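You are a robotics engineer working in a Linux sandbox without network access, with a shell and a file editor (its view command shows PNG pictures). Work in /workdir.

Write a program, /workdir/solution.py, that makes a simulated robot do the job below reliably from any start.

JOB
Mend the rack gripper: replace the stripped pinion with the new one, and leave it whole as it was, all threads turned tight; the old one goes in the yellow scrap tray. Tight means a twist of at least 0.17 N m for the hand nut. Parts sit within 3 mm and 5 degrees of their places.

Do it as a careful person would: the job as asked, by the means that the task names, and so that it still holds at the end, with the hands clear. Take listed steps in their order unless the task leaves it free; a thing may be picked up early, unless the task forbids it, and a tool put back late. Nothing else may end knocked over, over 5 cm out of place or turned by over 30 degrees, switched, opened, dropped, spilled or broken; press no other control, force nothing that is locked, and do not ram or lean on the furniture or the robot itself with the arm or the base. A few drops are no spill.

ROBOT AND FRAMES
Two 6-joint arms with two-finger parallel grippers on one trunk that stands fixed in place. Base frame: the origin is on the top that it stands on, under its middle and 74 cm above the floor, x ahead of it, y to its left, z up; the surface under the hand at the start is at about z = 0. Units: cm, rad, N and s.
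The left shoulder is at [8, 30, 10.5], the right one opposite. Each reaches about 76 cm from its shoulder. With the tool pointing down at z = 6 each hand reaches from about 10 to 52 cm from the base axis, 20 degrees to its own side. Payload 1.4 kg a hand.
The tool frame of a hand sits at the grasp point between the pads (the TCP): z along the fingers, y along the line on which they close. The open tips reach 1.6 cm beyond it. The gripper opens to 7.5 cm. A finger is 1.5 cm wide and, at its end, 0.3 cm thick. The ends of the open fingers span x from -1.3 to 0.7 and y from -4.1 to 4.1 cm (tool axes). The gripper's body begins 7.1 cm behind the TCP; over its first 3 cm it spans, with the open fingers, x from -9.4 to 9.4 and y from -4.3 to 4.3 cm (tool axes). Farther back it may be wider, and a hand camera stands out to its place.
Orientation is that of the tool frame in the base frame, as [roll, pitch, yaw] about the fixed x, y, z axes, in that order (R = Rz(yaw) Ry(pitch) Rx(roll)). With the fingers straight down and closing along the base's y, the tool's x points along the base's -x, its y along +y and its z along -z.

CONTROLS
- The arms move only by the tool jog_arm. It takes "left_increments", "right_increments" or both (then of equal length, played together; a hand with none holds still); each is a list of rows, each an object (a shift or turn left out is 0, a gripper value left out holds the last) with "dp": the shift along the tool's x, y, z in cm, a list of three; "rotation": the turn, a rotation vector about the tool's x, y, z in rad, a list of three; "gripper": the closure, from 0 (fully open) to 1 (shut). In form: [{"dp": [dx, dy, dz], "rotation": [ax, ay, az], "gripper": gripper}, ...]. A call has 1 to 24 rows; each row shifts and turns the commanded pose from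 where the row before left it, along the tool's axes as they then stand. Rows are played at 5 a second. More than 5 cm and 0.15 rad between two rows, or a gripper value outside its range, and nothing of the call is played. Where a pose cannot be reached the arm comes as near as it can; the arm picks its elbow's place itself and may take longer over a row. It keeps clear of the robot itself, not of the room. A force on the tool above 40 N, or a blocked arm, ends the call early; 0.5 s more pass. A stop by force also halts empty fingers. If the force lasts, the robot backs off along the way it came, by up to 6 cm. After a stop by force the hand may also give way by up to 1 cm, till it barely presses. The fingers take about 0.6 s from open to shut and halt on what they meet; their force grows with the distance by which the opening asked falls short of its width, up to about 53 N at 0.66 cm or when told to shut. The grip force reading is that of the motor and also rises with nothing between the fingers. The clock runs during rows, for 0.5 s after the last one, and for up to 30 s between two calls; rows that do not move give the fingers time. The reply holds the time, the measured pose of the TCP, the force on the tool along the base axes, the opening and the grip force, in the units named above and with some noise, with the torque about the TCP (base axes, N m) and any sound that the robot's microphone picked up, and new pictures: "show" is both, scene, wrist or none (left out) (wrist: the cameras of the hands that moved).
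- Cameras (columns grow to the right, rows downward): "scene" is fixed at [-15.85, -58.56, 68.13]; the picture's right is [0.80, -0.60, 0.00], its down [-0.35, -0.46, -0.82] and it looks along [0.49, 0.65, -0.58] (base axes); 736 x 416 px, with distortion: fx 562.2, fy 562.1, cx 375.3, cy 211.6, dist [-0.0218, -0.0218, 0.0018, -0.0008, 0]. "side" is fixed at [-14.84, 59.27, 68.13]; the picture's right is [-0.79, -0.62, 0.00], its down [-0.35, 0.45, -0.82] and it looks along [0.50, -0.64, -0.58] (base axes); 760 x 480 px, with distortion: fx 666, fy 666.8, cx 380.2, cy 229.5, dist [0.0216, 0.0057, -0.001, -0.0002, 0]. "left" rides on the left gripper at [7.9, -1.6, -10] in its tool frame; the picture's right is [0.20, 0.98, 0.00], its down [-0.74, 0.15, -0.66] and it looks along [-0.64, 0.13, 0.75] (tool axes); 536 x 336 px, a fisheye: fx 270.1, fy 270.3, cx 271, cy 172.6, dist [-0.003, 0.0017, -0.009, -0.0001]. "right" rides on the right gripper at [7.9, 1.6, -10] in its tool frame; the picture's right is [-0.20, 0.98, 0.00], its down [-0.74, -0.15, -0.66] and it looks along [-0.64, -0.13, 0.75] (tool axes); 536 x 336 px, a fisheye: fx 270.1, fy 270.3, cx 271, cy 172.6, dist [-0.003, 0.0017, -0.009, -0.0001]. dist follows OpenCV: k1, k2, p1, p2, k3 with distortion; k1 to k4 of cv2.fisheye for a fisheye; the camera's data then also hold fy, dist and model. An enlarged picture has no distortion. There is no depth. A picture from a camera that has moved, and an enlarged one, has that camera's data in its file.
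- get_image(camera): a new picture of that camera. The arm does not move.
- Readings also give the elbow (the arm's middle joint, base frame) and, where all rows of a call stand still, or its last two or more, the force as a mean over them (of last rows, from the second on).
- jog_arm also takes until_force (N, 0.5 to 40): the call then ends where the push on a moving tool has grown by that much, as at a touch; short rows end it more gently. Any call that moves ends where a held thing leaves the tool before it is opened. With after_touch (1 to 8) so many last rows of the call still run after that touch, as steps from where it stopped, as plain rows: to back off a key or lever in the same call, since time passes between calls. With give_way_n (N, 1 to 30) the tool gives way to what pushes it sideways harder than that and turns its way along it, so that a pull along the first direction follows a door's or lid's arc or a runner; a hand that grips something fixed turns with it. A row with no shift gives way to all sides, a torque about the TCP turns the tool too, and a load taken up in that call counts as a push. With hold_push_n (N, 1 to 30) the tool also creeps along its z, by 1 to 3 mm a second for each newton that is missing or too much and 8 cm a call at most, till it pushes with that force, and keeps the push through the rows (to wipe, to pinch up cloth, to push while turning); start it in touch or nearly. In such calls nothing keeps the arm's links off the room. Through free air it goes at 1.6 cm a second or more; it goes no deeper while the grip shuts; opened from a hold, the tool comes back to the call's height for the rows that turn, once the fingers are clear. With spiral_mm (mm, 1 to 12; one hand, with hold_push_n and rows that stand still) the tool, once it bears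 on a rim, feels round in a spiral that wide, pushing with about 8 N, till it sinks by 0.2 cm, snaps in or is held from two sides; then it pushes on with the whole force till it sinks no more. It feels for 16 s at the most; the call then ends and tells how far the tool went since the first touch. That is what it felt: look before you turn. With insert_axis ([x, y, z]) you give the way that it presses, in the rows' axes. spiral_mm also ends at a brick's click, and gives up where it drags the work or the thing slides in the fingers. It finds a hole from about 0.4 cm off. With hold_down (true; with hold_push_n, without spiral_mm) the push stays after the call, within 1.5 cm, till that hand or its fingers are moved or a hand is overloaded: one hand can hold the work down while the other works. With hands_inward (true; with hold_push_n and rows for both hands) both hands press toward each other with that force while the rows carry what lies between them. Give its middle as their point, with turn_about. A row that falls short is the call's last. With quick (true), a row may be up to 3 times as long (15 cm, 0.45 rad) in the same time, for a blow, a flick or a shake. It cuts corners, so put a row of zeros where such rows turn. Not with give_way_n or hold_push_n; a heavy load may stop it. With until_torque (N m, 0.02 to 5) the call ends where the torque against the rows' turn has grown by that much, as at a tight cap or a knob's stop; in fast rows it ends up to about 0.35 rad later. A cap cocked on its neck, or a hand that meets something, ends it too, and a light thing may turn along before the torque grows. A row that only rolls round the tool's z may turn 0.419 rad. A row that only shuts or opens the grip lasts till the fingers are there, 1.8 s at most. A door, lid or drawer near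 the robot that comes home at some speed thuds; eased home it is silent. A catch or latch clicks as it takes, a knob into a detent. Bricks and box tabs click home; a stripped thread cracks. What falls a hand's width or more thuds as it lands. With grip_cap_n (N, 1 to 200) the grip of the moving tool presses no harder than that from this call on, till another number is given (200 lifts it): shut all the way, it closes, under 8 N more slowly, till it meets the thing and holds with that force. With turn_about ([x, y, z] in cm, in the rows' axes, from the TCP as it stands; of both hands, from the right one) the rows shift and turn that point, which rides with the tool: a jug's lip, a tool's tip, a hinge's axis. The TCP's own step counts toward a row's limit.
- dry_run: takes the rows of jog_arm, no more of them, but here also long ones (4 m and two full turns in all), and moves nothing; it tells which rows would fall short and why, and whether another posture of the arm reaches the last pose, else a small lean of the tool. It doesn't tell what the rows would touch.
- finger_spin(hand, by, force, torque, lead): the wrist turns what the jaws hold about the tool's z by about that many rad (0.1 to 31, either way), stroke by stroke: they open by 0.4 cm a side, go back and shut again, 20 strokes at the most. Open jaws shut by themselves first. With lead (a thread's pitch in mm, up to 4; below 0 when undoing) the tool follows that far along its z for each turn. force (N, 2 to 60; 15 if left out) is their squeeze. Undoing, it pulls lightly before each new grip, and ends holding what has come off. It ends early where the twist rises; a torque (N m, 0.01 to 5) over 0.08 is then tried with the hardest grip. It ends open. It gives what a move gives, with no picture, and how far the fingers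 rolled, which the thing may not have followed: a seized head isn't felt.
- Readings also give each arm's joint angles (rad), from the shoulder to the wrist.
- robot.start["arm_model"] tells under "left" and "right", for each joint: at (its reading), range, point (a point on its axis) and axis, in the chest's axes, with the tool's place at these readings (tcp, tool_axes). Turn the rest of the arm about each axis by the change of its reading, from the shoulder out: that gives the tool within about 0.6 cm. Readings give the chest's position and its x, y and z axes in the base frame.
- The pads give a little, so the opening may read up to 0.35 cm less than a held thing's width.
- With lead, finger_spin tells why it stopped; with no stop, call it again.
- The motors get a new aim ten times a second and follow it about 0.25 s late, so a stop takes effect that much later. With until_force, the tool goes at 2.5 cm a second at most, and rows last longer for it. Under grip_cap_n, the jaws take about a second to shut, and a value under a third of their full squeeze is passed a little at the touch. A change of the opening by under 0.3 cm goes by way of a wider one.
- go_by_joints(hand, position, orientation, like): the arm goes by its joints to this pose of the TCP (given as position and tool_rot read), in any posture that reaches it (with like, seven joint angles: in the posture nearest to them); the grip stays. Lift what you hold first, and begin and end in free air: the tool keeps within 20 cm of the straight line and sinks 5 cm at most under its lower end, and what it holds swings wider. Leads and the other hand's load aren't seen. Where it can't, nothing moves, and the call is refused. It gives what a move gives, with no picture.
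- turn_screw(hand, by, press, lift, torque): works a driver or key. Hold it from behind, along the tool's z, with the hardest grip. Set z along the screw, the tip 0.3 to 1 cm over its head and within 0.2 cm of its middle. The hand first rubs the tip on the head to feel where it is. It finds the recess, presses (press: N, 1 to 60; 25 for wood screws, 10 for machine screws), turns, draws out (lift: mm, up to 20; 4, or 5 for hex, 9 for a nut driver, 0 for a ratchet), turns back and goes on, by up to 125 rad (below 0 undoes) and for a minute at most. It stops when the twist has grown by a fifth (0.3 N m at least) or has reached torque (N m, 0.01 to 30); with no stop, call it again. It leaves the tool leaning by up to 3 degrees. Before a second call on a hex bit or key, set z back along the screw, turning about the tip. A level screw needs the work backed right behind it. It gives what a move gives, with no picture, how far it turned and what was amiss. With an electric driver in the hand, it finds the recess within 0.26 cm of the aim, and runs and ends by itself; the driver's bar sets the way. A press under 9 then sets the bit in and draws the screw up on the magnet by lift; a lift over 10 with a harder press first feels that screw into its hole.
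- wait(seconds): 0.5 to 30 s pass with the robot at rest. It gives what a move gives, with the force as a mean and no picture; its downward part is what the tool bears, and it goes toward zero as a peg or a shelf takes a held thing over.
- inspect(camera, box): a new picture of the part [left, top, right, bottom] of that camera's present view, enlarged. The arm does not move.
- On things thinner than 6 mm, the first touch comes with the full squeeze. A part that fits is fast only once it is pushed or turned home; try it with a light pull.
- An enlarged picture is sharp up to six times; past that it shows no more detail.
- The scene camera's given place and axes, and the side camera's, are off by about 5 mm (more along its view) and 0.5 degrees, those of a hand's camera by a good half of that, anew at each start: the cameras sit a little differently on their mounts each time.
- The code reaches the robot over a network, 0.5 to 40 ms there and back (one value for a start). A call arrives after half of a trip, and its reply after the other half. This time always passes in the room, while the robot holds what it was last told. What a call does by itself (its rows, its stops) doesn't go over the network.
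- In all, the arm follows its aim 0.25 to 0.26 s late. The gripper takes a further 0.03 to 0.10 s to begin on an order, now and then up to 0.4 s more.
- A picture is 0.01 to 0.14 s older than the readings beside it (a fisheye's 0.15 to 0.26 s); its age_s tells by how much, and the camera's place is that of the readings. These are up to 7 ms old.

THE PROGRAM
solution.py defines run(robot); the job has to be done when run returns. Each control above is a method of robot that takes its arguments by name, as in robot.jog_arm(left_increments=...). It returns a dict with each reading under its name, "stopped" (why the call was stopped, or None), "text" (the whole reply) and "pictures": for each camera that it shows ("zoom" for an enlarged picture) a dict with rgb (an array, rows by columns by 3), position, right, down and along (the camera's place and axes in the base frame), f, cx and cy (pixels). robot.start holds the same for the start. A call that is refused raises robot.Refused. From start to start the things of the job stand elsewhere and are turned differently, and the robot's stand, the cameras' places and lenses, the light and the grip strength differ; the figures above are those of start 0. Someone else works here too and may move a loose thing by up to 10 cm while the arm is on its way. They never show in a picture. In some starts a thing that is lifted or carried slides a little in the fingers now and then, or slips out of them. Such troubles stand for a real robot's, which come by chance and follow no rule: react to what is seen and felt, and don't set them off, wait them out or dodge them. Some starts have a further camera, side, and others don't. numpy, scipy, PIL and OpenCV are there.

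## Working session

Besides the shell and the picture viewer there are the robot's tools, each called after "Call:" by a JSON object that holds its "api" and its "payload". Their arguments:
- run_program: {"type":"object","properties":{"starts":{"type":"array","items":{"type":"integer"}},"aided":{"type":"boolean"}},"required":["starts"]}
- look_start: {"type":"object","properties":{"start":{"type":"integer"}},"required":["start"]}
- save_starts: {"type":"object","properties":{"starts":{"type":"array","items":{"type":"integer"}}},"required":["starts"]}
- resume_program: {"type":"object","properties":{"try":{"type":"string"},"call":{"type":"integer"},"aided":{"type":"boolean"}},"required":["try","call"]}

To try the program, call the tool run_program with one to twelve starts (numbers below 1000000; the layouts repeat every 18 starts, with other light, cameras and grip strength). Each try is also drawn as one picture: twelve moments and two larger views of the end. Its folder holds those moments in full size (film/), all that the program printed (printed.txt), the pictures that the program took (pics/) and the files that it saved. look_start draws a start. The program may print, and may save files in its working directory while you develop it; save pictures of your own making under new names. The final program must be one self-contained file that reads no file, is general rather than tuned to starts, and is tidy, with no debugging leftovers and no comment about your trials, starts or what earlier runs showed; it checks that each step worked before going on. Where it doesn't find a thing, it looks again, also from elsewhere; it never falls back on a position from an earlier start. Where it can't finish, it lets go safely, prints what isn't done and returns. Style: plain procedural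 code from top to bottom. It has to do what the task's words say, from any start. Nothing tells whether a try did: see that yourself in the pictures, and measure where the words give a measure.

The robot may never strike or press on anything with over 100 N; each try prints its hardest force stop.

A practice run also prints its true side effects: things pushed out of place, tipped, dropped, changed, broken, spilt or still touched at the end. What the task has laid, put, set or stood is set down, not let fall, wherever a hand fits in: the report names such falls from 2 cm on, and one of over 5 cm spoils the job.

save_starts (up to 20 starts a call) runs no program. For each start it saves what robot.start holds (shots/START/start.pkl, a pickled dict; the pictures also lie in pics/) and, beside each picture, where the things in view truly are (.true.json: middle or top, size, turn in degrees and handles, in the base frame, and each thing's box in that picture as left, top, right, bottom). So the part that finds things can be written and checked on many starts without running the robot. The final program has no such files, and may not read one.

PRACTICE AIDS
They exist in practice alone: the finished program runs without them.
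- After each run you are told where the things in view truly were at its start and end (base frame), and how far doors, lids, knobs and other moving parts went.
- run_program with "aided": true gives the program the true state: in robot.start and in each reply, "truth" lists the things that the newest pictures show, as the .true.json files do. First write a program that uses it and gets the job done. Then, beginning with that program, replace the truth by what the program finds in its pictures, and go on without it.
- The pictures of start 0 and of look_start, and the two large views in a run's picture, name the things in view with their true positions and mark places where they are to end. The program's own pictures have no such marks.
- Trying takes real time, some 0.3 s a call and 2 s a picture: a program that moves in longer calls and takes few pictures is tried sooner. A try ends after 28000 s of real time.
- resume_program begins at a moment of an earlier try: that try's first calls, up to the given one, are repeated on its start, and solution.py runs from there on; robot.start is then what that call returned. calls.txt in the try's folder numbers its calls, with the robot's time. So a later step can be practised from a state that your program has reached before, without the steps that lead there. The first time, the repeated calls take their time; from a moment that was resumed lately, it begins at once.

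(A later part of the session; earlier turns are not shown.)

```bash
cd /workdir && ls runs/037_start119/pics | grep png | sed -n 1,420p | tr '\n' ' ' | cut -c1-9000; echo; cat dev/p9_job.py
```

```text
000_left.png 000_right.png 000_scene.png 000_side.png 001_scene.png 002_side.png 003_zoom.png 004_scene.png 005_side.png 006_scene.png 007_side.png 008_zoom.png 010_zoom.png 012_zoom.png 015_zoom.png 018_zoom.png 021_zoom.png 024_zoom.png 026_zoom.png 027_left.png 028_scene.png 029_side.png 033_zoom.png 035_zoom.png 075_zoom.png 079_scene.png 080_side.png 081_zoom.png 082_scene.png 083_side.png 086_zoom.png 089_zoom.png 094_zoom.png 105_zoom.png 106_scene.png 107_side.png 109_zoom.png 112_zoom.png 149_zoom.png 160_zoom.png 161_scene.png 162_side.png 165_zoom.png 167_zoom.png 169_zoom.png 176_scene.png 177_side.png 178_zoom.png 179_zoom.png 180_zoom.png 181_zoom.png 182_zoom.png 183_zoom.png 184_zoom.png 185_zoom.png 188_left.png 189_zoom.png 190_zoom.png 191_zoom.png 192_zoom.png 193_zoom.png 194_zoom.png 196_zoom.png 197_zoom.png 198_zoom.png 199_zoom.png 202_left.png 203_zoom.png 204_zoom.png 205_zoom.png 206_zoom.png 207_zoom.png 208_zoom.png 209_zoom.png 210_zoom.png 211_zoom.png 213_zoom.png 214_scene.png 215_side.png 216_zoom.png 217_zoom.png 218_zoom.png 219_zoom.png 220_zoom.png 221_zoom.png 222_zoom.png 223_zoom.png 225_left.png 226_zoom.png 227_zoom.png 228_zoom.png 229_zoom.png 230_zoom.png 231_zoom.png 232_zoom.png 233_zoom.png 234_zoom.png 236_zoom.png 237_scene.png 238_side.png 239_zoom.png 240_zoom.png 241_zoom.png 242_zoom.png 243_zoom.png 244_zoom.png 245_zoom.png 246_zoom.png 250_zoom.png 253_zoom.png 255_right.png 256_scene.png 257_side.png 258_zoom.png 259_zoom.png 260_zoom.png 261_zoom.png 262_zoom.png 263_zoom.png 264_zoom.png 265_zoom.png 268_left.png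 269_zoom.png 270_zoom.png 271_zoom.png 272_zoom.png 273_zoom.png 275_scene.png 276_side.png 277_zoom.png 278_zoom.png 279_zoom.png 280_zoom.png 281_zoom.png 282_zoom.png 283_zoom.png 284_zoom.png 286_left.png 287_zoom.png 288_zoom.png 289_zoom.png 290_zoom.png 291_zoom.png 292_zoom.png 293_zoom.png 294_zoom.png 296_zoom.png 297_zoom.png 298_scene.png 299_side.png 300_zoom.png 301_zoom.png 302_zoom.png 303_zoom.png 304_zoom.png 305_zoom.png 306_zoom.png 307_zoom.png 309_left.png 310_zoom.png 311_zoom.png 312_scene.png 313_side.png 314_zoom.png 315_zoom.png 316_zoom.png 317_zoom.png 318_zoom.png 319_zoom.png 320_zoom.png 321_zoom.png 324_right.png 325_scene.png 326_side.png 327_zoom.png 328_zoom.png 329_zoom.png 330_zoom.png 331_zoom.png 332_zoom.png 333_zoom.png 334_zoom.png 338_left.png 339_zoom.png 340_zoom.png 341_zoom.png 342_zoom.png 343_scene.png 344_side.png 345_zoom.png 346_zoom.png 347_zoom.png 348_zoom.png 349_zoom.png 350_zoom.png 351_zoom.png 352_zoom.png 356_right.png 357_zoom.png 358_zoom.png 359_zoom.png 360_zoom.png 361_zoom.png 366_left.png 367_zoom.png 368_zoom.png 369_zoom.png 370_zoom.png 371_zoom.png 372_zoom.png 373_zoom.png 374_zoom.png 375_zoom.png 376_zoom.png 377_scene.png 378_side.png 379_zoom.png 380_zoom.png 381_zoom.png 382_zoom.png 383_zoom.png 384_zoom.png 385_zoom.png 386_zoom.png 388_left.png 389_zoom.png 390_zoom.png 391_zoom.png 392_zoom.png 393_zoom.png 394_zoom.png 395_zoom.png 396_zoom.png 397_zoom.png 399_zoom.png 401_left.png 402_zoom.png 403_zoom.png 404_zoom.png 405_zoom.png 406_zoom.png 407_zoom.png 408_zoom.png 409_zoom.png 410_zoom.png 412_zoom.png 413_scene.png 414_side.png 415_zoom.png 416_zoom.png 417_zoom.png 418_zoom.png 419_zoom.png 420_zoom.png 421_zoom.png 422_zoom.png 424_left.png 425_zoom.png 426_zoom.png 427_zoom.png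 428_zoom.png 429_zoom.png 430_zoom.png 431_zoom.png 432_zoom.png 433_zoom.png 434_zoom.png 435_scene.png 436_side.png 437_zoom.png 438_zoom.png 439_zoom.png 440_zoom.png 441_zoom.png 442_zoom.png 443_zoom.png 444_zoom.png 447_right.png 448_zoom.png 449_scene.png 450_side.png 451_zoom.png 452_zoom.png 453_zoom.png 454_zoom.png 455_zoom.png 456_zoom.png 457_zoom.png 458_zoom.png 461_left.png 462_zoom.png 463_zoom.png 464_zoom.png 465_zoom.png 466_zoom.png 467_scene.png 468_side.png 469_zoom.png 470_zoom.png 471_zoom.png 472_zoom.png 473_zoom.png 474_zoom.png 475_zoom.png 476_zoom.png 478_left.png 479_zoom.png 480_zoom.png 481_zoom.png 482_zoom.png 483_zoom.png 484_zoom.png 485_zoom.png 486_scene.png 487_side.png 492_zoom.png 494_zoom.png 495_zoom.png 497_zoom.png 498_zoom.png 504_scene.png 505_side.png 506_zoom.png 507_zoom.png 508_zoom.png 509_zoom.png 510_zoom.png 511_zoom.png 512_zoom.png 513_zoom.png 517_left.png 518_zoom.png 519_zoom.png 520_zoom.png 521_zoom.png 522_zoom.png 523_zoom.png 524_zoom.png 525_scene.png 526_side.png 529_zoom.png 530_zoom.png 532_zoom.png 533_zoom.png 538_zoom.png 548_zoom.png 550_zoom.png 552_zoom.png 557_zoom.png 568_zoom.png 569_scene.png 570_side.png 576_zoom.png 578_zoom.png 581_zoom.png 583_zoom.png 585_zoom.png 590_right.png 592_zoom.png 603_zoom.png 604_right.png 608_zoom.png 611_zoom.png 613_zoom.png 615_zoom.png 620_zoom.png 622_zoom.png 623_zoom.png 625_zoom.png 626_zoom.png 628_zoom.png 629_zoom.png 631_zoom.png 632_zoom.png 640_zoom.png 641_zoom.png 645_zoom.png 647_zoom.png 649_zoom.png 654_zoom.png 656_zoom.png 657_zoom.png 659_zoom.png 660_zoom.png 667_zoom.png 668_zoom.png 671_zoom.png 673_zoom.png 679_zoom.png 681_zoom.png 682_zoom.png 684_zoom.png 685_zoom.png 716_zoom.png 717_zoom.png 719_zoom.png 721_zoom.png 723_zoom.png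 728_zoom.png 730_zoom.png 731_zoom.png 733_zoom.png 734_zoom.png 737_zoom.png 738_zoom.png 742_zoom.png 743_zoom.png 773_zoom.png 774_zoom.png 777_zoom.png 

# ---------------------------------------------------------------- the job

def new_room(start):
    """What is known of the room; until the housing is seen, it is supposed to stand between the arms."""
    arms = {hand: new_arm(start, hand) for hand in ("left", "right")}
    H = frame(sum(rest_pose(arm)[:3, 3] for arm in arms.values()) * [0.5, 0.5, 0])
    parts = [dict(new_part(name, colour, (x, 0, z)), pose=H @ frame([x, 0, z])) for name, colour, x, z in (
        ("near nut", "blue", -STUD_X, DECK + 0.8), ("far nut", "blue", STUD_X, DECK + 0.8),
        ("cover", "tinted", 0, DECK), ("stripped pinion", "brown", 0, FLOOR), ("new pinion", "white", 0, FLOOR))]
    parts[-1]["lost"] = True
    return {"arms": arms, "housing": H, "housing lost": True, "racks": [0.0, 0.0], "tray": None, "parts": parts,
            "cameras": {name: dict(picture, pose=camera_pose(picture), green=table_colour(picture))
                        for name, picture in start["pictures"].items()},
            "bare": np.zeros(GRID.shape[:2], bool)}


def worker(room):
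    return min(room["arms"].values(), key=lambda arm: polar(arm, room["housing"][:3, 3])[0] - 2 * arm["calibrated"])


def look_at_racks(robot, room, arm):
    make_ready(robot, room, arm)
    travel(robot, room, arm, over_housing(room, arm))
    open_clear(robot, room, arm, 7.5)
    measure_racks(room, take_bearings(robot, room, arm, 1.5))


def survey(robot, room):
    """Calibrate the hand that will work on the housing, and note where the racks stand."""
    arm = worker(room)
    look_at_racks(robot, room, arm)
    view(robot, room, arm["hand"])
    room["rack places"] = list(room["racks"])


def square_racks(robot, room):
    """Slide the racks back if they have crept from where they stood."""
    arm = worker(room)
    for tries in range(6):
        look_at_racks(robot, room, arm)
        misses = np.subtract(room["racks"], room["rack places"])
        k = np.abs(misses).argmax()
        if max(abs(misses[k]), abs(misses[0] - misses[1])) < 0.16 + 0.015 * tries:
            return
        push_rack(robot, room, arm, (1, -1)[k], room["rack places"][k], misses[k])
    raise Trouble("the racks do not go back to their places")


def take_off(robot, room, part):
    """Take a nut or the cover off the housing and set it down on the table."""
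    arm = worker(room)
    keep_track(robot, room)
    place = free_spot(robot, room, part, [arm])
    if part["seated"] and part["colour"] == "blue":
        unscrew(robot, room, arm, part)
    else:
        take(robot, room, part, arm)
    set_down(robot, room, arm, place)


def scrap(robot, room, part):
    keep_track(robot, room)
    arm = worker(room)
    if polar(arm, room["tray"][:3, 3])[0] > 43:
        arm = min(room["arms"].values(), key=lambda arm: polar(arm, room["tray"][:3, 3])[0])
    if length(part["pose"][:2, 3] - room["tray"][:2, 3]) < 9:
        make_ready(robot, room, arm)
        go_to_look(robot, room, arm, part["pose"][:3, 3])
        if lies_in_tray(robot, room, arm, part):
            return
    take(robot, room, part, arm)
    for least in (4.4, 4, 3.4):
        travel(robot, room, arm, raised(placing_for(robot, room, arm, room["tray"]), 7))
        radius, pose = spot_tray(view(robot, room, arm["hand"]))
        if radius < 1.5:
            break
        room["tray"] = pose
        if radius > least:
            set_down(robot, room, arm, pose)
            if part["lost"] or not lies_in_tray(robot, room, arm, part):
                raise Trouble(f"the {part['name']} is not seen in the tray")
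            return
    room["tray"] = None
    raise Trouble("the tray is not where it was")


def fit_in(robot, room, part):
    """Put the new pinion on its pin, in mesh with the racks, or the cover on its studs."""
    if part["seated"]:
        return
    arm = worker(room)
    if part["colour"] == "white":
        square_racks(robot, room)
    take(robot, room, part, arm)
    if part["colour"] == "tinted":
        seat(robot, room, arm, part["place"], (STUD_TOP, FLOOR + 2.4))
    else:
        meshing = upright([0, 0, 0], np.mean(room["racks"]) / PITCH_RADIUS)
        seat(robot, room, arm, part["place"] @ meshing, (PIN_TOP, DECK))
    let_go(robot, arm)
    confirm_seat(robot, room, arm, part)


def fit_nut(robot, room, nut):
    arm = worker(room)
    if nut["seated"]:
        get_to_nut(robot, room, arm, nut)
    else:
        take(robot, room, nut, arm)
        seat(robot, room, arm, raised(nut["place"], THREAD_LENGTH), [STUD_TOP])
        arm["held"] = None
    screw_on(robot, arm, nut)
    set_opening(robot, arm, nut["gape"])
    shift_up(robot, arm, 2.5, 0.8)
    confirm_seat(robot, room, arm, nut)
    if nut["pose"][2, 3] > nut["place"][2, 3] + 0.35:
        unscrew(robot, room, arm, nut)
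        raise Trouble(f"the {nut['name']} got tight before it reached the cover")


def free_hands(robot, room):
    """Lift the hands straight up from whatever they are at, and set down what they hold."""
    for arm in room["arms"].values():
        if arm["held"] is None and arm["opening"] < 6:
            set_opening(robot, arm, min(arm["opening"] + 0.8, 6.25))
        if meant_pose(arm)[2, 3] < 12.5:
            with suppress(NoWay):
                shift_up(robot, arm, 13 - meant_pose(arm)[2, 3], 1)
                correct_aim(arm, 0.7)
    for arm in room["arms"].values():
        if arm["held"]:
            set_down(robot, room, arm, free_spot(robot, room, arm["held"], [arm]))


def find_things(robot, room):
    if room["housing lost"]:
        find_housing(robot, room)
    if room["tray"] is None:
        find_tray(robot, room)
    for part in room["parts"]:
        if part["lost"]:
            find_part(robot, room, part)


def clear_hands(robot, room):
    for arm in room["arms"].values():
        withdraw(robot, room, arm)


def attempt(robot, room, step, *arguments):
    """Do a step, and after trouble do it again with free hands; tells whether it was done."""
    troubles = []
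    for arm in room["arms"].values():
        arm["refused"] = []
    while len(troubles) < 10 and troubles.count(Unseen) < 2:
        try:
            if troubles:
                free_hands(robot, room)
            if step not in (free_hands, clear_hands):
                find_things(robot, room)
            step(robot, room, *arguments)
            return True
        except (Trouble, robot.Refused) as trouble:
            print("Trouble:", trouble)
            troubles.append(type(trouble))
    return False


def run(robot):
    room = new_room(robot.start)
    near, far, cover, old, new = room["parts"]
    steps = [("look the gripper over", survey), ("take off the near nut", take_off, near),
             ("take off the far nut", take_off, far), ("take off the cover", take_off, cover),
             ("scrap the stripped pinion", scrap, old), ("fit the new pinion", fit_in, new),
             ("fit the cover", fit_in, cover), ("screw on the far nut", fit_nut, far),
             ("screw on the near nut", fit_nut, near), ("leave the racks as they were", square_racks)]
    while steps and attempt(robot, room, *steps[0][1:]):
        steps.pop(0)
    if steps:
        attempt(robot, room, free_hands)
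    if not attempt(robot, room, clear_hands):
        steps.append(("take the hands away",))
    print("Not done: " + ", ".join(step[0] for step in steps) if steps else "Done.")
```

```bash
cd /workdir && cat dev/p3_vision.py; cat dev/log.py; cat dev/drive_log.py; cat dev/t_srch.py
```

```text
# ---------------------------------------------------------------- fitting shapes to pictures

def camera_pose(picture):
    return frame(picture["position"], nearest_rotation(np.c_[picture["right"], picture["down"], picture["along"]]))


def project(picture, points):
    points = carry(inverse(picture["pose"]), points)
    xy = points[:, :2] / np.maximum(points[:, 2:], 1e-3)
    if picture.get("model") == "fisheye":
        r = np.maximum(length(xy), 1e-9)
        angle = np.arctan(r)
        xy = xy * (angle * np.polyval([*picture["dist"][::-1], 1], np.minimum(angle, 1.2) ** 2) / r)[:, None]
    elif "dist" in picture:
        r2 = np.minimum((xy ** 2).sum(1), 1.5)
        xy = xy * np.polyval([*picture["dist"][1::-1], 1], r2)[:, None]
    return xy * [picture["f"], picture.get("fy", picture["f"])] + [picture["cx"], picture["cy"]]


def within(picture, pixels, margin=4):
    size = np.array(picture["rgb"].shape[1::-1])
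    return ((pixels >= margin) & (pixels <= size - 1 - margin)).all(-1)


def edge_field(tones):
    """At each pixel, twice the direction across the edge there, as a vector whose length tells how clear it is."""
    smooth = cv2.GaussianBlur(tones, (0, 0), 1.5)
    slope = cv2.Sobel(smooth, -1, 1, 0) / 8 + 1j * cv2.Sobel(smooth, -1, 0, 1) / 8
    field = (slope ** 2).sum(2) / ((np.abs(slope) ** 2).sum(2) + 3)
    return cv2.GaussianBlur(np.dstack([field.real, field.imag]).astype(np.float32), (0, 0), 1.5)


def prepared(picture, point, scale):
    """An enlarged picture made ready for fitting, with no more than so many pixels to a cm at this point."""
    share = min(1, scale * length(point - picture["pose"][:3, 3]) / picture["f"])
    rgb = cv2.resize(picture["rgb"].astype(np.float32), None, fx=share, fy=share, interpolation=cv2.INTER_AREA)
    tones = np.sqrt(255 * rgb)
    return dict(picture, rgb=rgb, tones=tones, field=edge_field(tones), f=share * picture["f"],
                **{key: share * (picture[key] + 0.5) - 0.5 for key in ("cx", "cy")})


def edge_pixels(picture, T, edges):
    points = carry(T, edges[:, :3])
    pixels = project(picture, points)
    along = project(picture, points + 0.01 * edges[:, 3:] @ T[:3, :3].T) - pixels
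    return pixels, np.c_[along[:, 1], -along[:, 0]] / np.maximum(length(along), 1e-9)[:, None]


def visible_edges(picture, T, shape):
    """The edge samples that are in the picture and not behind the shape itself or one of the picture's screens."""
    edges, solids = shape
    points = carry(T, edges[:, :3])
    seen = ~hidden(points, picture["pose"][:3, 3], [carry(T, solid) for solid in solids] + picture["screens"])
    return edges[seen & within(picture, project(picture, points))]


def nearest_edges(picture, pixels, normals, reach):
    """How far along its normal each pixel is from a colour edge, and how strong that edge is."""
    steps = np.arange(-reach - 2, reach + 2.01, 0.5)
    profile = 0
    for aside in (-1.2, 0, 1.2):
        spots = (pixels + aside * normals[:, ::-1] * [-1, 1])[:, None] + steps[:, None] * normals[:, None]
        profile = profile + cv2.remap(picture["tones"], spots.astype(np.float32), None, cv2.INTER_LINEAR,
                                      borderMode=cv2.BORDER_REPLICATE) / 3
    slope = 2 * length(gaussian_filter1d(profile, 1.5, axis=1, order=1))
    peak = np.zeros(slope.shape, bool)
    peak[:, 4:-4] = (slope[:, 4:-4] >= slope[:, 3:-5]) & (slope[:, 4:-4] > slope[:, 5:-3])
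    merit = peak * np.sqrt(slope) * np.exp(-(steps / reach) ** 2)
    best = np.clip(merit.argmax(1), 1, len(steps) - 2)
    before, top, after = (slope[np.arange(len(best)), best + k] for k in (-1, 0, 1))
    offset = steps[best] + np.clip(0.25 * (before - after) / np.minimum(before - 2 * top + after, -1e-9), -0.5, 0.5)
    return offset, top * peak.any(1)


def best_guesses(picture, guesses, shape, span):
    """The guessed poses, each moved level by up to span cm to where it best lies on the picture's edges; best first."""
    eye, middle = picture["pose"], shape[0][:, :3].mean(0)
    scale = picture["f"] / max(carry(inverse(eye) @ guesses[0], middle)[2], 5)
    reach = int(min(span * scale, 200))
    field = np.pad(picture["field"], ((reach, reach), (reach, reach), (0, 0)))
    found = []
    for T in guesses:
        pixels, normals = edge_pixels(picture, T, visible_edges(picture, T, shape))
        score = np.zeros((2 * reach + 1, 2 * reach + 1), np.float32)
        for (u, v), normal in zip(np.round(pixels).astype(int), (normals @ [1, 1j]) ** 2):
            score += field[v:v + 2 * reach + 1, u:u + 2 * reach + 1] @ np.float32([normal.real, normal.imag])
        v, u = np.unravel_index(score.argmax(), score.shape)
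        ray = carry(T, middle) - eye[:3, 3]
        moved = ray + eye[:3, :2] @ [u - reach, v - reach] / scale
        found.append((score.max() / (len(pixels) + 30), frame(moved * ray[2] / moved[2] - ray) @ T))
    return [T for _, T in sorted(found, key=lambda pair: -pair[0])]


def fit_shape(picture, T, shape, freedom, reaches=(14, 11, 8, 6, 4, 3, 2.5)):
    """Pull a shape's pose onto the picture's edges; freedom tells how far it may be off along and about its axes.

    Returns the pose and its quality: the share of its visible edges that the picture bears out, with most weight on
    the direction in which that share is least.
    """
    guess, firmness = T, 0.5 / np.square(freedom)
    for reach in reaches:
        edges = visible_edges(picture, T, shape)
        if len(edges) < 20:
            return T, 0.0
        pixels, normals = edge_pixels(picture, T, edges)
        offset, strength = nearest_edges(picture, pixels, normals, reach)
        found = pixels + offset[:, None] * normals

        def misses(pose):
            return ((project(picture, carry(pose, edges[:, :3])) - found) * normals).sum(1)

        for _ in range(3):
            miss = misses(T)
            J = np.array([misses(T @ displaced(np.eye(4), step)) - miss for step in 1e-4 * np.eye(6)]).T / 1e-4
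            weight = np.clip((strength - 1) / 6, 0, 1) / (1 + (4 * miss / reach) ** 2)
            strayed = difference(inverse(guess) @ T, np.eye(4))
            step = np.linalg.solve(J.T @ (J * weight[:, None]) + np.diag(firmness),
                                   -J.T @ (weight * miss) - firmness * strayed)
            T = T @ displaced(np.eye(4), step)
    field = cv2.remap(picture["field"], found[None].astype(np.float32), None, cv2.INTER_LINEAR)[0] @ [1, -1j]
    borne = (np.abs(misses(T)) < 1) & (strength > 1.8) & ((field * (normals @ [1, 1j]) ** 2).real > 0.1)
    weights = np.square(normals @ circle(0, 0, 0, 1, 12)[:6, :2].T)
    shares = borne @ weights / np.maximum(weights.sum(0), len(shape[0]) / 10)
    return T, np.sqrt(shares.min() * shares.mean())


def find_shape(picture, guesses, shape, span, freedom, tries=2):
    """The best fit that starts from one of the guessed poses; a weak one is tried again from all around."""
    starts, best = best_guesses(picture, guesses, shape, span)[:tries], (guesses[0], 0.0)
    for _ in range(3):
        fit = max((fit_shape(picture, T, shape, freedom) for T in starts), key=lambda fit: fit[1])
        if fit[1] <= best[1]:
            break
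        best, ray = fit, carry(fit[0], shape[0][:, :3].mean(0)) - picture["pose"][:3, 3]
        if fit[1] > 0.72:
            break
        starts = [frame(stretch * ray) @ fit[0] for stretch in (-0.04, 0, 0.04)]
        starts += [fit[0] @ frame([0, 0, height]) for height in (-0.75, 0.75)]
        if fit[1] < 0.6:
            starts += [fit[0] @ frame(shift) for shift in 0.035 * length(ray) * circle(0, 0, 0, 1, 4)[:, :3]]
    return best


# ---------------------------------------------------------------- colours, seen from above

def table_colour(picture):
    rgb = picture["rgb"] + 4.0
    red, green, blue = rgb.transpose(2, 0, 1)
    return np.median(rgb[(green > 1.1 * red) & (green > 0.95 * blue) & (green > 45)], 0)


def colour_mask(picture, colour):
    """Colours are judged against the table's green, which takes out the camera's cast."""
    logs = np.log((cv2.GaussianBlur(picture["rgb"].astype(np.float32), (0, 0), 0.8) + 4) / picture["green"])
    red, light, blue = logs[..., 0] - logs[..., 1], logs[..., 1], logs[..., 2] - logs[..., 1]
    pale, warm = red + blue, red - blue
    return {"table": (pale < 0.11) & (pale > -0.3) & (np.abs(warm) < 0.3) & (light > -1.1),
            "white": (pale > 0.14) & (pale < 0.55) & (np.abs(warm) < 0.35) & (light > -0.2),
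            "tinted": (blue > np.maximum(0.045 - 0.6 * red, 0.65 * np.minimum(red, 0.15))) & (blue < 0.3)
            & (red < 0.55) & (np.abs(light) < 0.7),
            "blue": (blue > 0.45) & (warm < -0.6),
            "brown": (red > 0.2) & (red < 0.75) & (warm > 0.33) & (blue > -0.65) & (light < -0.1),
            "yellow": (blue < -0.65) & (red < 0.8),
            "red": red > 0.8}[colour]


def plan_view(picture, colour, height):
    """For each cell of the grid, whether the picture shows this colour at that height over it."""
    pixels = project(picture, np.c_[GRID.reshape(-1, 2), np.full(GRID[..., 0].size, height)]).reshape(GRID.shape)
    mask = colour_mask(picture, colour).astype(np.float32)
    return cv2.remap(mask, pixels.astype(np.float32), None, cv2.INTER_LINEAR)


def footprint(cells, T, half):
    """Which of the cells lie in a rectangle about the pose T."""
    return (np.abs((cells - T[:2, 3]) @ upright([0, 0, 0], heading(T))[:2, :2]) <= half).all(-1)


def colour_pattern(colour):
    """What a thing looks like from above, as patches.

    Each has a colour, a height, a middle, an outer and an inner half size, and the colour's share in it when the
    thing is not there and when it is.
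    """
    if colour == "red":
        return ([("red", 8.3, (0, y), (0.8, 0.6), 0, -0.1, 1) for y in (-5.8, 5.8)]
                + [("table", 4.5, (0, 0), (4.2, 7.4), 0, 0.5, 0), ("table", 2, (0, 0), (10, 13), (7, 10), -0.2, 1)])
    if colour == "tinted":
        face, ring = (0.5, (0, 0), (4.4, 2.8), 0), (0.5, (0, 0), (6.2, 4.6), (5, 3.4))
        return [(colour, *face, 0, 1), (colour, *ring, 3, 0), ("table", *ring, -0.3, 1)]
    face, ring = (1, (0, 0), (0.9, 0.9), 0), (1, (0, 0), (3.4, 3.4), (2.2, 2.2))
    return [(colour, *face, 0, 1), ("table", *face, 0.5, 0), (colour, *ring, 0.3, 0), ("table", *ring, -0.3, 1)]


def spot(picture, colour, near=None):
    """Places where a thing of this colour may be, as pairs of a score (up to 1) and a pose.

    It has to stand alone on the table, unless it is sought near a given place.
    """
    patches = [(plan_view(picture, shade, height), *rest) for shade, height, *rest in colour_pattern(colour)
               if near is None or shade == colour]
    yaws = np.arange(-9, 9) * np.pi / 18 if colour in ("red", "tinted") else [0]
    scores = np.ones((len(yaws), *GRID.shape[:2]), np.float32)
    if near is not None:
        scores *= length(GRID - near[:2]) < 18
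    for score, yaw in zip(scores, yaws):
        for seen, middle, outer, inner, absent, present in patches:
            reach = np.ceil((length(middle) + length(outer)) / CELL)
            cells = CELL * np.mgrid[-reach:reach + 1, -reach:reach + 1].transpose(1, 2, 0)
            T = upright([0, 0, 0], yaw) @ frame([*middle, 0])
            kernel = footprint(cells, T, outer) & ~footprint(cells, T, np.subtract(inner, 1e-6))
            share = cv2.filter2D(seen, -1, (kernel / kernel.sum()).astype(np.float32))
            score *= np.maximum((share - absent) / (present - absent), 0)
    best, places = scores.max(0), []
    for _ in range(4):
        cell = np.unravel_index(best.argmax(), best.shape)
        places.append((float(best[cell]), upright([*GRID[cell], 0], yaws[scores[:, cell[0], cell[1]].argmax()])))
        best[length(GRID - GRID[cell]) < 1 + length(patches[0][2])] = -1
    return places


def spot_tray(picture):
    """The radius and the pose of the largest disc within the outline of the picture's largest yellow patch."""
    yellow = (plan_view(picture, "yellow", 1.6) > 0.5).astype(np.uint8)
    yellow = cv2.morphologyEx(yellow, cv2.MORPH_OPEN, np.ones((3, 3)))
    patches = cv2.findContours(widened(yellow, CELL), cv2.RETR_EXTERNAL, cv2.CHAIN_APPROX_NONE)[0]
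    if patches:
        cv2.fillConvexPoly(yellow, cv2.convexHull(max(patches, key=cv2.contourArea)), 1)
    radii = CELL * (cv2.distanceTransform(yellow, cv2.DIST_L2, 5) - 1)
    return radii.max(), upright([*GRID[radii >= radii.max() - 0.3].mean(0), 0.4])


"""Development logging wrapped round sol's functions."""
from dbg import *
import time,traceback
LOG=open('log.txt','w');T0=time.time();STATE={'n':0,'calls':0,'clock':0,'truth':[]}
def say(*a):
    print('%3d %5.0f'%(STATE['calls'],STATE['clock']),*a,file=LOG,flush=True)
class Spy:
    def __init__(s,robot,first=0):s.robot=robot;s.start=robot.start;s.Refused=robot.Refused;STATE['calls']=first
    def __getattr__(s,name):
        def f(**k):
            assert STATE['calls']<850 and time.time()-T0<4500,'capped'
            r=getattr(s.robot,name)(**k);STATE['calls']+=1
            STATE['clock']=r.get('clock',STATE['clock']);STATE['reply']=r if 'left_force' in r else STATE.get('reply')
            if r.get('truth'):
                STATE['truth']=r['truth'];now=tr('finger rack')
                if now.count(';') and now!=STATE.get('racks'):say('RACKS',now);STATE['racks']=now
                for n in('leaflet','scrap tray','parts bin','housing','dish'):
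                    now=tr(n)
                    if now and now!=STATE.get(n):say('THING',n,now);STATE[n]=now
            if r.get('stopped'):say('STOPPED',r['stopped'])
            for l in r['text'].split('\n'):
                if 'sound' in l or 'hear' in l or 'short' in l:say('TEXT',l[:60],l[l.find('('):][:90])
            return r
        return f
def tr(name=None):
    return '; '.join(f"{t['centre']} y{t['yaw']:.0f} t{t['tilt']}" for t in STATE['truth'] if name in t['name'] and 'centre' in t)
def P(T):return '-' if T is None else f'{T[:3,3]} y{np.degrees(heading(T)):.1f} t{np.degrees(lean(T)):.1f}'
def key(part):return {'blue':'hand nut','tinted':'gear cover','brown':'stripped','white':'new pinion'}[part['colour']]
def wrapf(name,after=None,before=None):
    f=getattr(sol,name)
    def g(*a,**k):
        b=before(*a,**k) if before else None
        r=f(*a,**k)
        if after:after(r,b,*a,**k)
        return r
    setattr(sol,name,g)
def fs(r,b,picture,guesses,shape,*a,**k):
    STATE['q']=r[1];n=STATE['calls']
    cv2.imwrite('f%03d.jpg'%n,overlay(picture,r[0],shape,k=1),[1,88]);STATE['pic']=picture
    pickle.dump((dict(picture,tones=None,field=None,rgb=picture['rgb'].round().astype('u1')),guesses,r,STATE['truth']),open('f%03d.pkl'%n,'wb'));pickle.dump((shape,a,k),open('s%03d.pkl'%n,'wb'))
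def force(arm):
    r=STATE['reply'];h=arm['hand'];return f"F{r[h+'_force']} Mz{r[h+'_moment'][2]} o{r[h+'_opening']} g{r[h+'_grasp_force']}"
def err(arm):return show(difference(true_pose(arm),meant_pose(arm)))
wrapf('find_shape',fs)
wrapf('best_fit',lambda r,b,room,picture,guesses,part,span:(fs(r,b,picture,guesses[:1],part['shape']),say('      best_fit q%.2f'%r[1],P(r[0]))))
wrapf('credibility',lambda r,b,*a:STATE.update(cq=r));STATE['cq']=1
wrapf('take_bearings',lambda r,b,robot,room,arm,*a:say('  bearings q%.2f'%STATE['q'],show(difference(true_pose(arm),b)),'err',err(arm)),lambda robot,room,arm,*a:true_pose(arm))
wrapf('calibrate_camera',lambda r,b,robot,room,arm:say('mount q%.2f'%STATE['q'],show(difference(arm['mount'],b))),lambda robot,room,arm:arm['mount'])
wrapf('calibrate_arm',lambda r,b,robot,room,arm,f:say('calibrated',arm['hand'],'q%.2f'%STATE['q'],P(room['housing']),tr('housing'),arm['offsets']*1000))
wrapf('find_housing',lambda r,b,robot,room:say('housing q%.2f'%STATE['q'],P(room['housing'])))
wrapf('find_tray',lambda r,b,robot,room:say('tray',P(room['tray']),tr('tray')))
wrapf('sight_part',lambda r,b,robot,room,c,part,span:say('  sight',c,part['name'],r,'q%.2f c%.2f'%(STATE['q'],STATE['cq']),P(part['pose']),'true',tr(key(part))))
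wrapf('search_for',lambda r,b,robot,room,c,part,eye,place:say('  search',c,part['name'],place,r,'q%.2f'%STATE['q'],P(part['pose']),part['seated'],'true',tr(key(part)),'%.0fs'%(time.time()-b)),lambda *a:time.time())
wrapf('note_pose',lambda r,b,room,part,T,*a:say('    noted',r,P(T),'off place',show(difference(T,room['housing']@part['place']))[:3]) if at_housing(room,T[:3,3]) else None)
wrapf('lies_in_tray',lambda r,b,*a:say('  in tray',r))
wrapf('pick_up',None,lambda robot,room,arm,part,need,square:say('pick_up',arm['hand'],part['name'],need,square))
wrapf('check_hold',lambda r,b,robot,room,arm:say('  hold',r,'q%.2f'%STATE['q'],show(difference(arm['hold'],b)),P(true_pose(arm)@arm['hold']),'true',tr(key(arm['held']))),lambda robot,room,arm:arm['hold'])
wrapf('fit_shape',lambda r,b,*a,**k:STATE.setdefault('qs',[]).append(round(r[1],2)))
wrapf('measure_racks',lambda r,b,room,p:say('racks',np.array(room['racks']),np.array(STATE['qs'][-2:]),tr('finger rack')))
wrapf('free_spot',lambda r,b,robot,room,part,arms:say('spot',part['name'],P(r)))
wrapf('glide',lambda r,b,robot,arm,T,*a:say('    glide',arm['hand'],P(T),'err',err(arm),force(arm)))
wrapf('travel',lambda r,b,robot,room,arm,T:say('    travel',arm['hand'],P(T),'err',err(arm)))
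wrapf('arrive',lambda r,b,robot,room,arm,T:say('    arrive',arm['hand'],P(T),'err',err(arm)))
wrapf('stroke',lambda r,b,robot,arm,*a,**k:say('    stroke err',err(arm),force(arm),tr('hand nut')))
wrapf('press_home',lambda r,b,*a:say('  press_home',r,tr('pinion'),tr('cover'),tr('rack')))
wrapf('tighten',lambda r,b,*a:say('  tighten',r))
wrapf('clear_of_body',lambda r,b,robot,room,arm,T:say('      dry',r,P(T),'r %.1f roll %.2f'%(polar(arm,T[:3,3])[0],wrap(heading(T)-polar(arm,T[:3,3])[1]))))
wrapf('spot_tray',lambda r,b,p:(say('  tray spot %.1f'%r[0],P(r[1])),pickle.dump(p,open('t%03d.pkl'%STATE['calls'],'wb'))))
_attempt=sol.attempt
def attempt(robot,room,step,*a):
    STATE['room']=room;STATE['step']=step.__name__+' '+(a[0]['name'] if a else '')
    r=_attempt(robot,room,step,*a);keep(room,STATE['step']);return r
sol.attempt=attempt
def shout(*a):
    print(*a)
    if a[0]=='Trouble:':say('!!!!!',a[1],'| nuts',tr('hand nut'),'| cover',tr('gear cover'),'| old',tr('stripped'),'| new',tr('new pinion'));keep(STATE['room'],'trouble')
    else:say('END',*a,'| nuts',tr('hand nut'),'| cover',tr('gear cover'),'| old',tr('stripped'),'| new',tr('new pinion'),'| racks',tr('finger rack'),'| H',tr('housing'))
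sol.print=shout
def keep(room,name):
    pickle.dump(room,open('room%d.pkl'%STATE['calls'],'wb'));say('=====',name,'real %.0f'%(time.time()-T0))
def restore(robot,run,call):
    room=pickle.load(open(f'/workdir/runs/{run}/room{call}.pkl','rb'))
    for arm in room['arms'].values():note_reply(arm,robot.start) if 'left_position' in robot.start else None
    return Spy(robot,call),room
import sys; sys.path.insert(0,'/workdir/dev')
from log import *
def run(robot):
    try:sol.run(Spy(robot))
    except Exception:traceback.print_exc(file=sys.stdout)
from t_cov import *
import multiprocessing as mp
def one(c):
    d,n,kind,cam,p,r,C,tilt=c;t0=time.time()
    rooms=sorted(int(f.split('room')[-1][:-4]) for f in glob.glob(f'/workdir/runs/{d}/room*.pkl'))
    room=pickle.load(open(f'/workdir/runs/{d}/room{max(k for k in rooms if k<n)}.pkl','rb'));part=room['parts'][2];part['lost']=True;part['sides']=[]
    px=project(p,C[None])[0]
    vis=within(p,px,30) and not hidden(C[None]+[[0,0,.5]],p['pose'][:3,3],p['screens'][:4])[0]
    def crop(robot,room,camera,points):
        q=project(p,points);lo=np.clip(q.min(0),0,500).astype(int);hi=np.clip(q.max(0),lo+24,536).astype(int);k=536/max(hi-lo)
        rgb=cv2.resize(p['rgb'][lo[1]:hi[1],lo[0]:hi[0]],None,fx=min(k,1.6),fy=min(k,1.6),interpolation=cv2.INTER_CUBIC);k=min(k,1.6)
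        return prepared(dict(p,rgb=rgb,f=p['f']*k,cx=(p['cx']-lo[0]+.5)*k-.5,cy=(p['cy']-lo[1]+.5)*k-.5),points.mean(0),75)
    sol.view_among=crop;got=[]
    def np_(room,part,T,q=1):got.append((T,q));return NP(room,part,T,q)
    sol.note_pose=np_;out=''
    for s,pose in [x for x in spot(p,'tinted',C) if length(at_height(p['pose'][:3,3],C,.5)-x[1][:3,3])<7][:1]:
        if s>.2:
            ok=sol.search_for(None,room,cam,part,p['pose'][:3,3],pose[:3,3]+[0,0,1]);T,q=got[-1];miss=length(carry(T,[0,0,.4])-C);dt=abs(min(np.degrees(lean(T)),180-np.degrees(lean(T)))-min(tilt,180-tilt))
            out+=' %.2f%s'%(q,('+' if miss<2.5 and dt<10 else 'F') if ok else '-')
            if ok:break
    return f'{d[9:]}/{n}{out}'
NP=sol.note_pose
if __name__=='__main__':
    cs=list(cases('023_*','search'));per={}
    cs=[c for c in cs if c[0] not in('023_start11','023_start1') and within(c[4],project(c[4],c[6][None])[0],30)]
    for c in cs:per.setdefault((c[0],tuple(c[6].round())),[]).append(c)
    cs=[c for v in per.values() for c in v[:int(sys.argv[1])]]
    with mp.Pool(2) as P:
        t0=time.time();L=P.map(one,cs,1);t=', '.join(L);print(t);print('hits',t.count('+'),'false',t.count('F'),'of',len(L),'%.0fs each'%((time.time()-t0)*2/len(L)))
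```

```bash
cd /workdir && python3 -c "
import cv2,numpy as np
d='runs/037_start119/pics/'
n=['188_left','189_zoom','190_zoom','191_zoom','192_zoom','193_zoom','194_zoom','196_zoom','197_zoom','198_zoom','199_zoom','202_left','203_zoom','204_zoom','205_zoom','206_zoom']
ims=[]
for k in n:
    im=cv2.imread(d+k+'.png');s=min(400/im.shape[1],300/im.shape[0]);im=cv2.resize(im,None,fx=s,fy=s,interpolation=cv2.INTER_AREA)
    c=np.zeros((300,400,3),'u1');c[:im.shape[0],:im.shape[1]]=im;cv2.putText(c,k,(4,16),0,.6,(0,255,255),2);ims.append(c)
cv2.imwrite('/tmp/m.png',np.vstack([np.hstack(ims[i:i+4]) for i in range(0,16,4)]))
"
```

```text
(no output)
```

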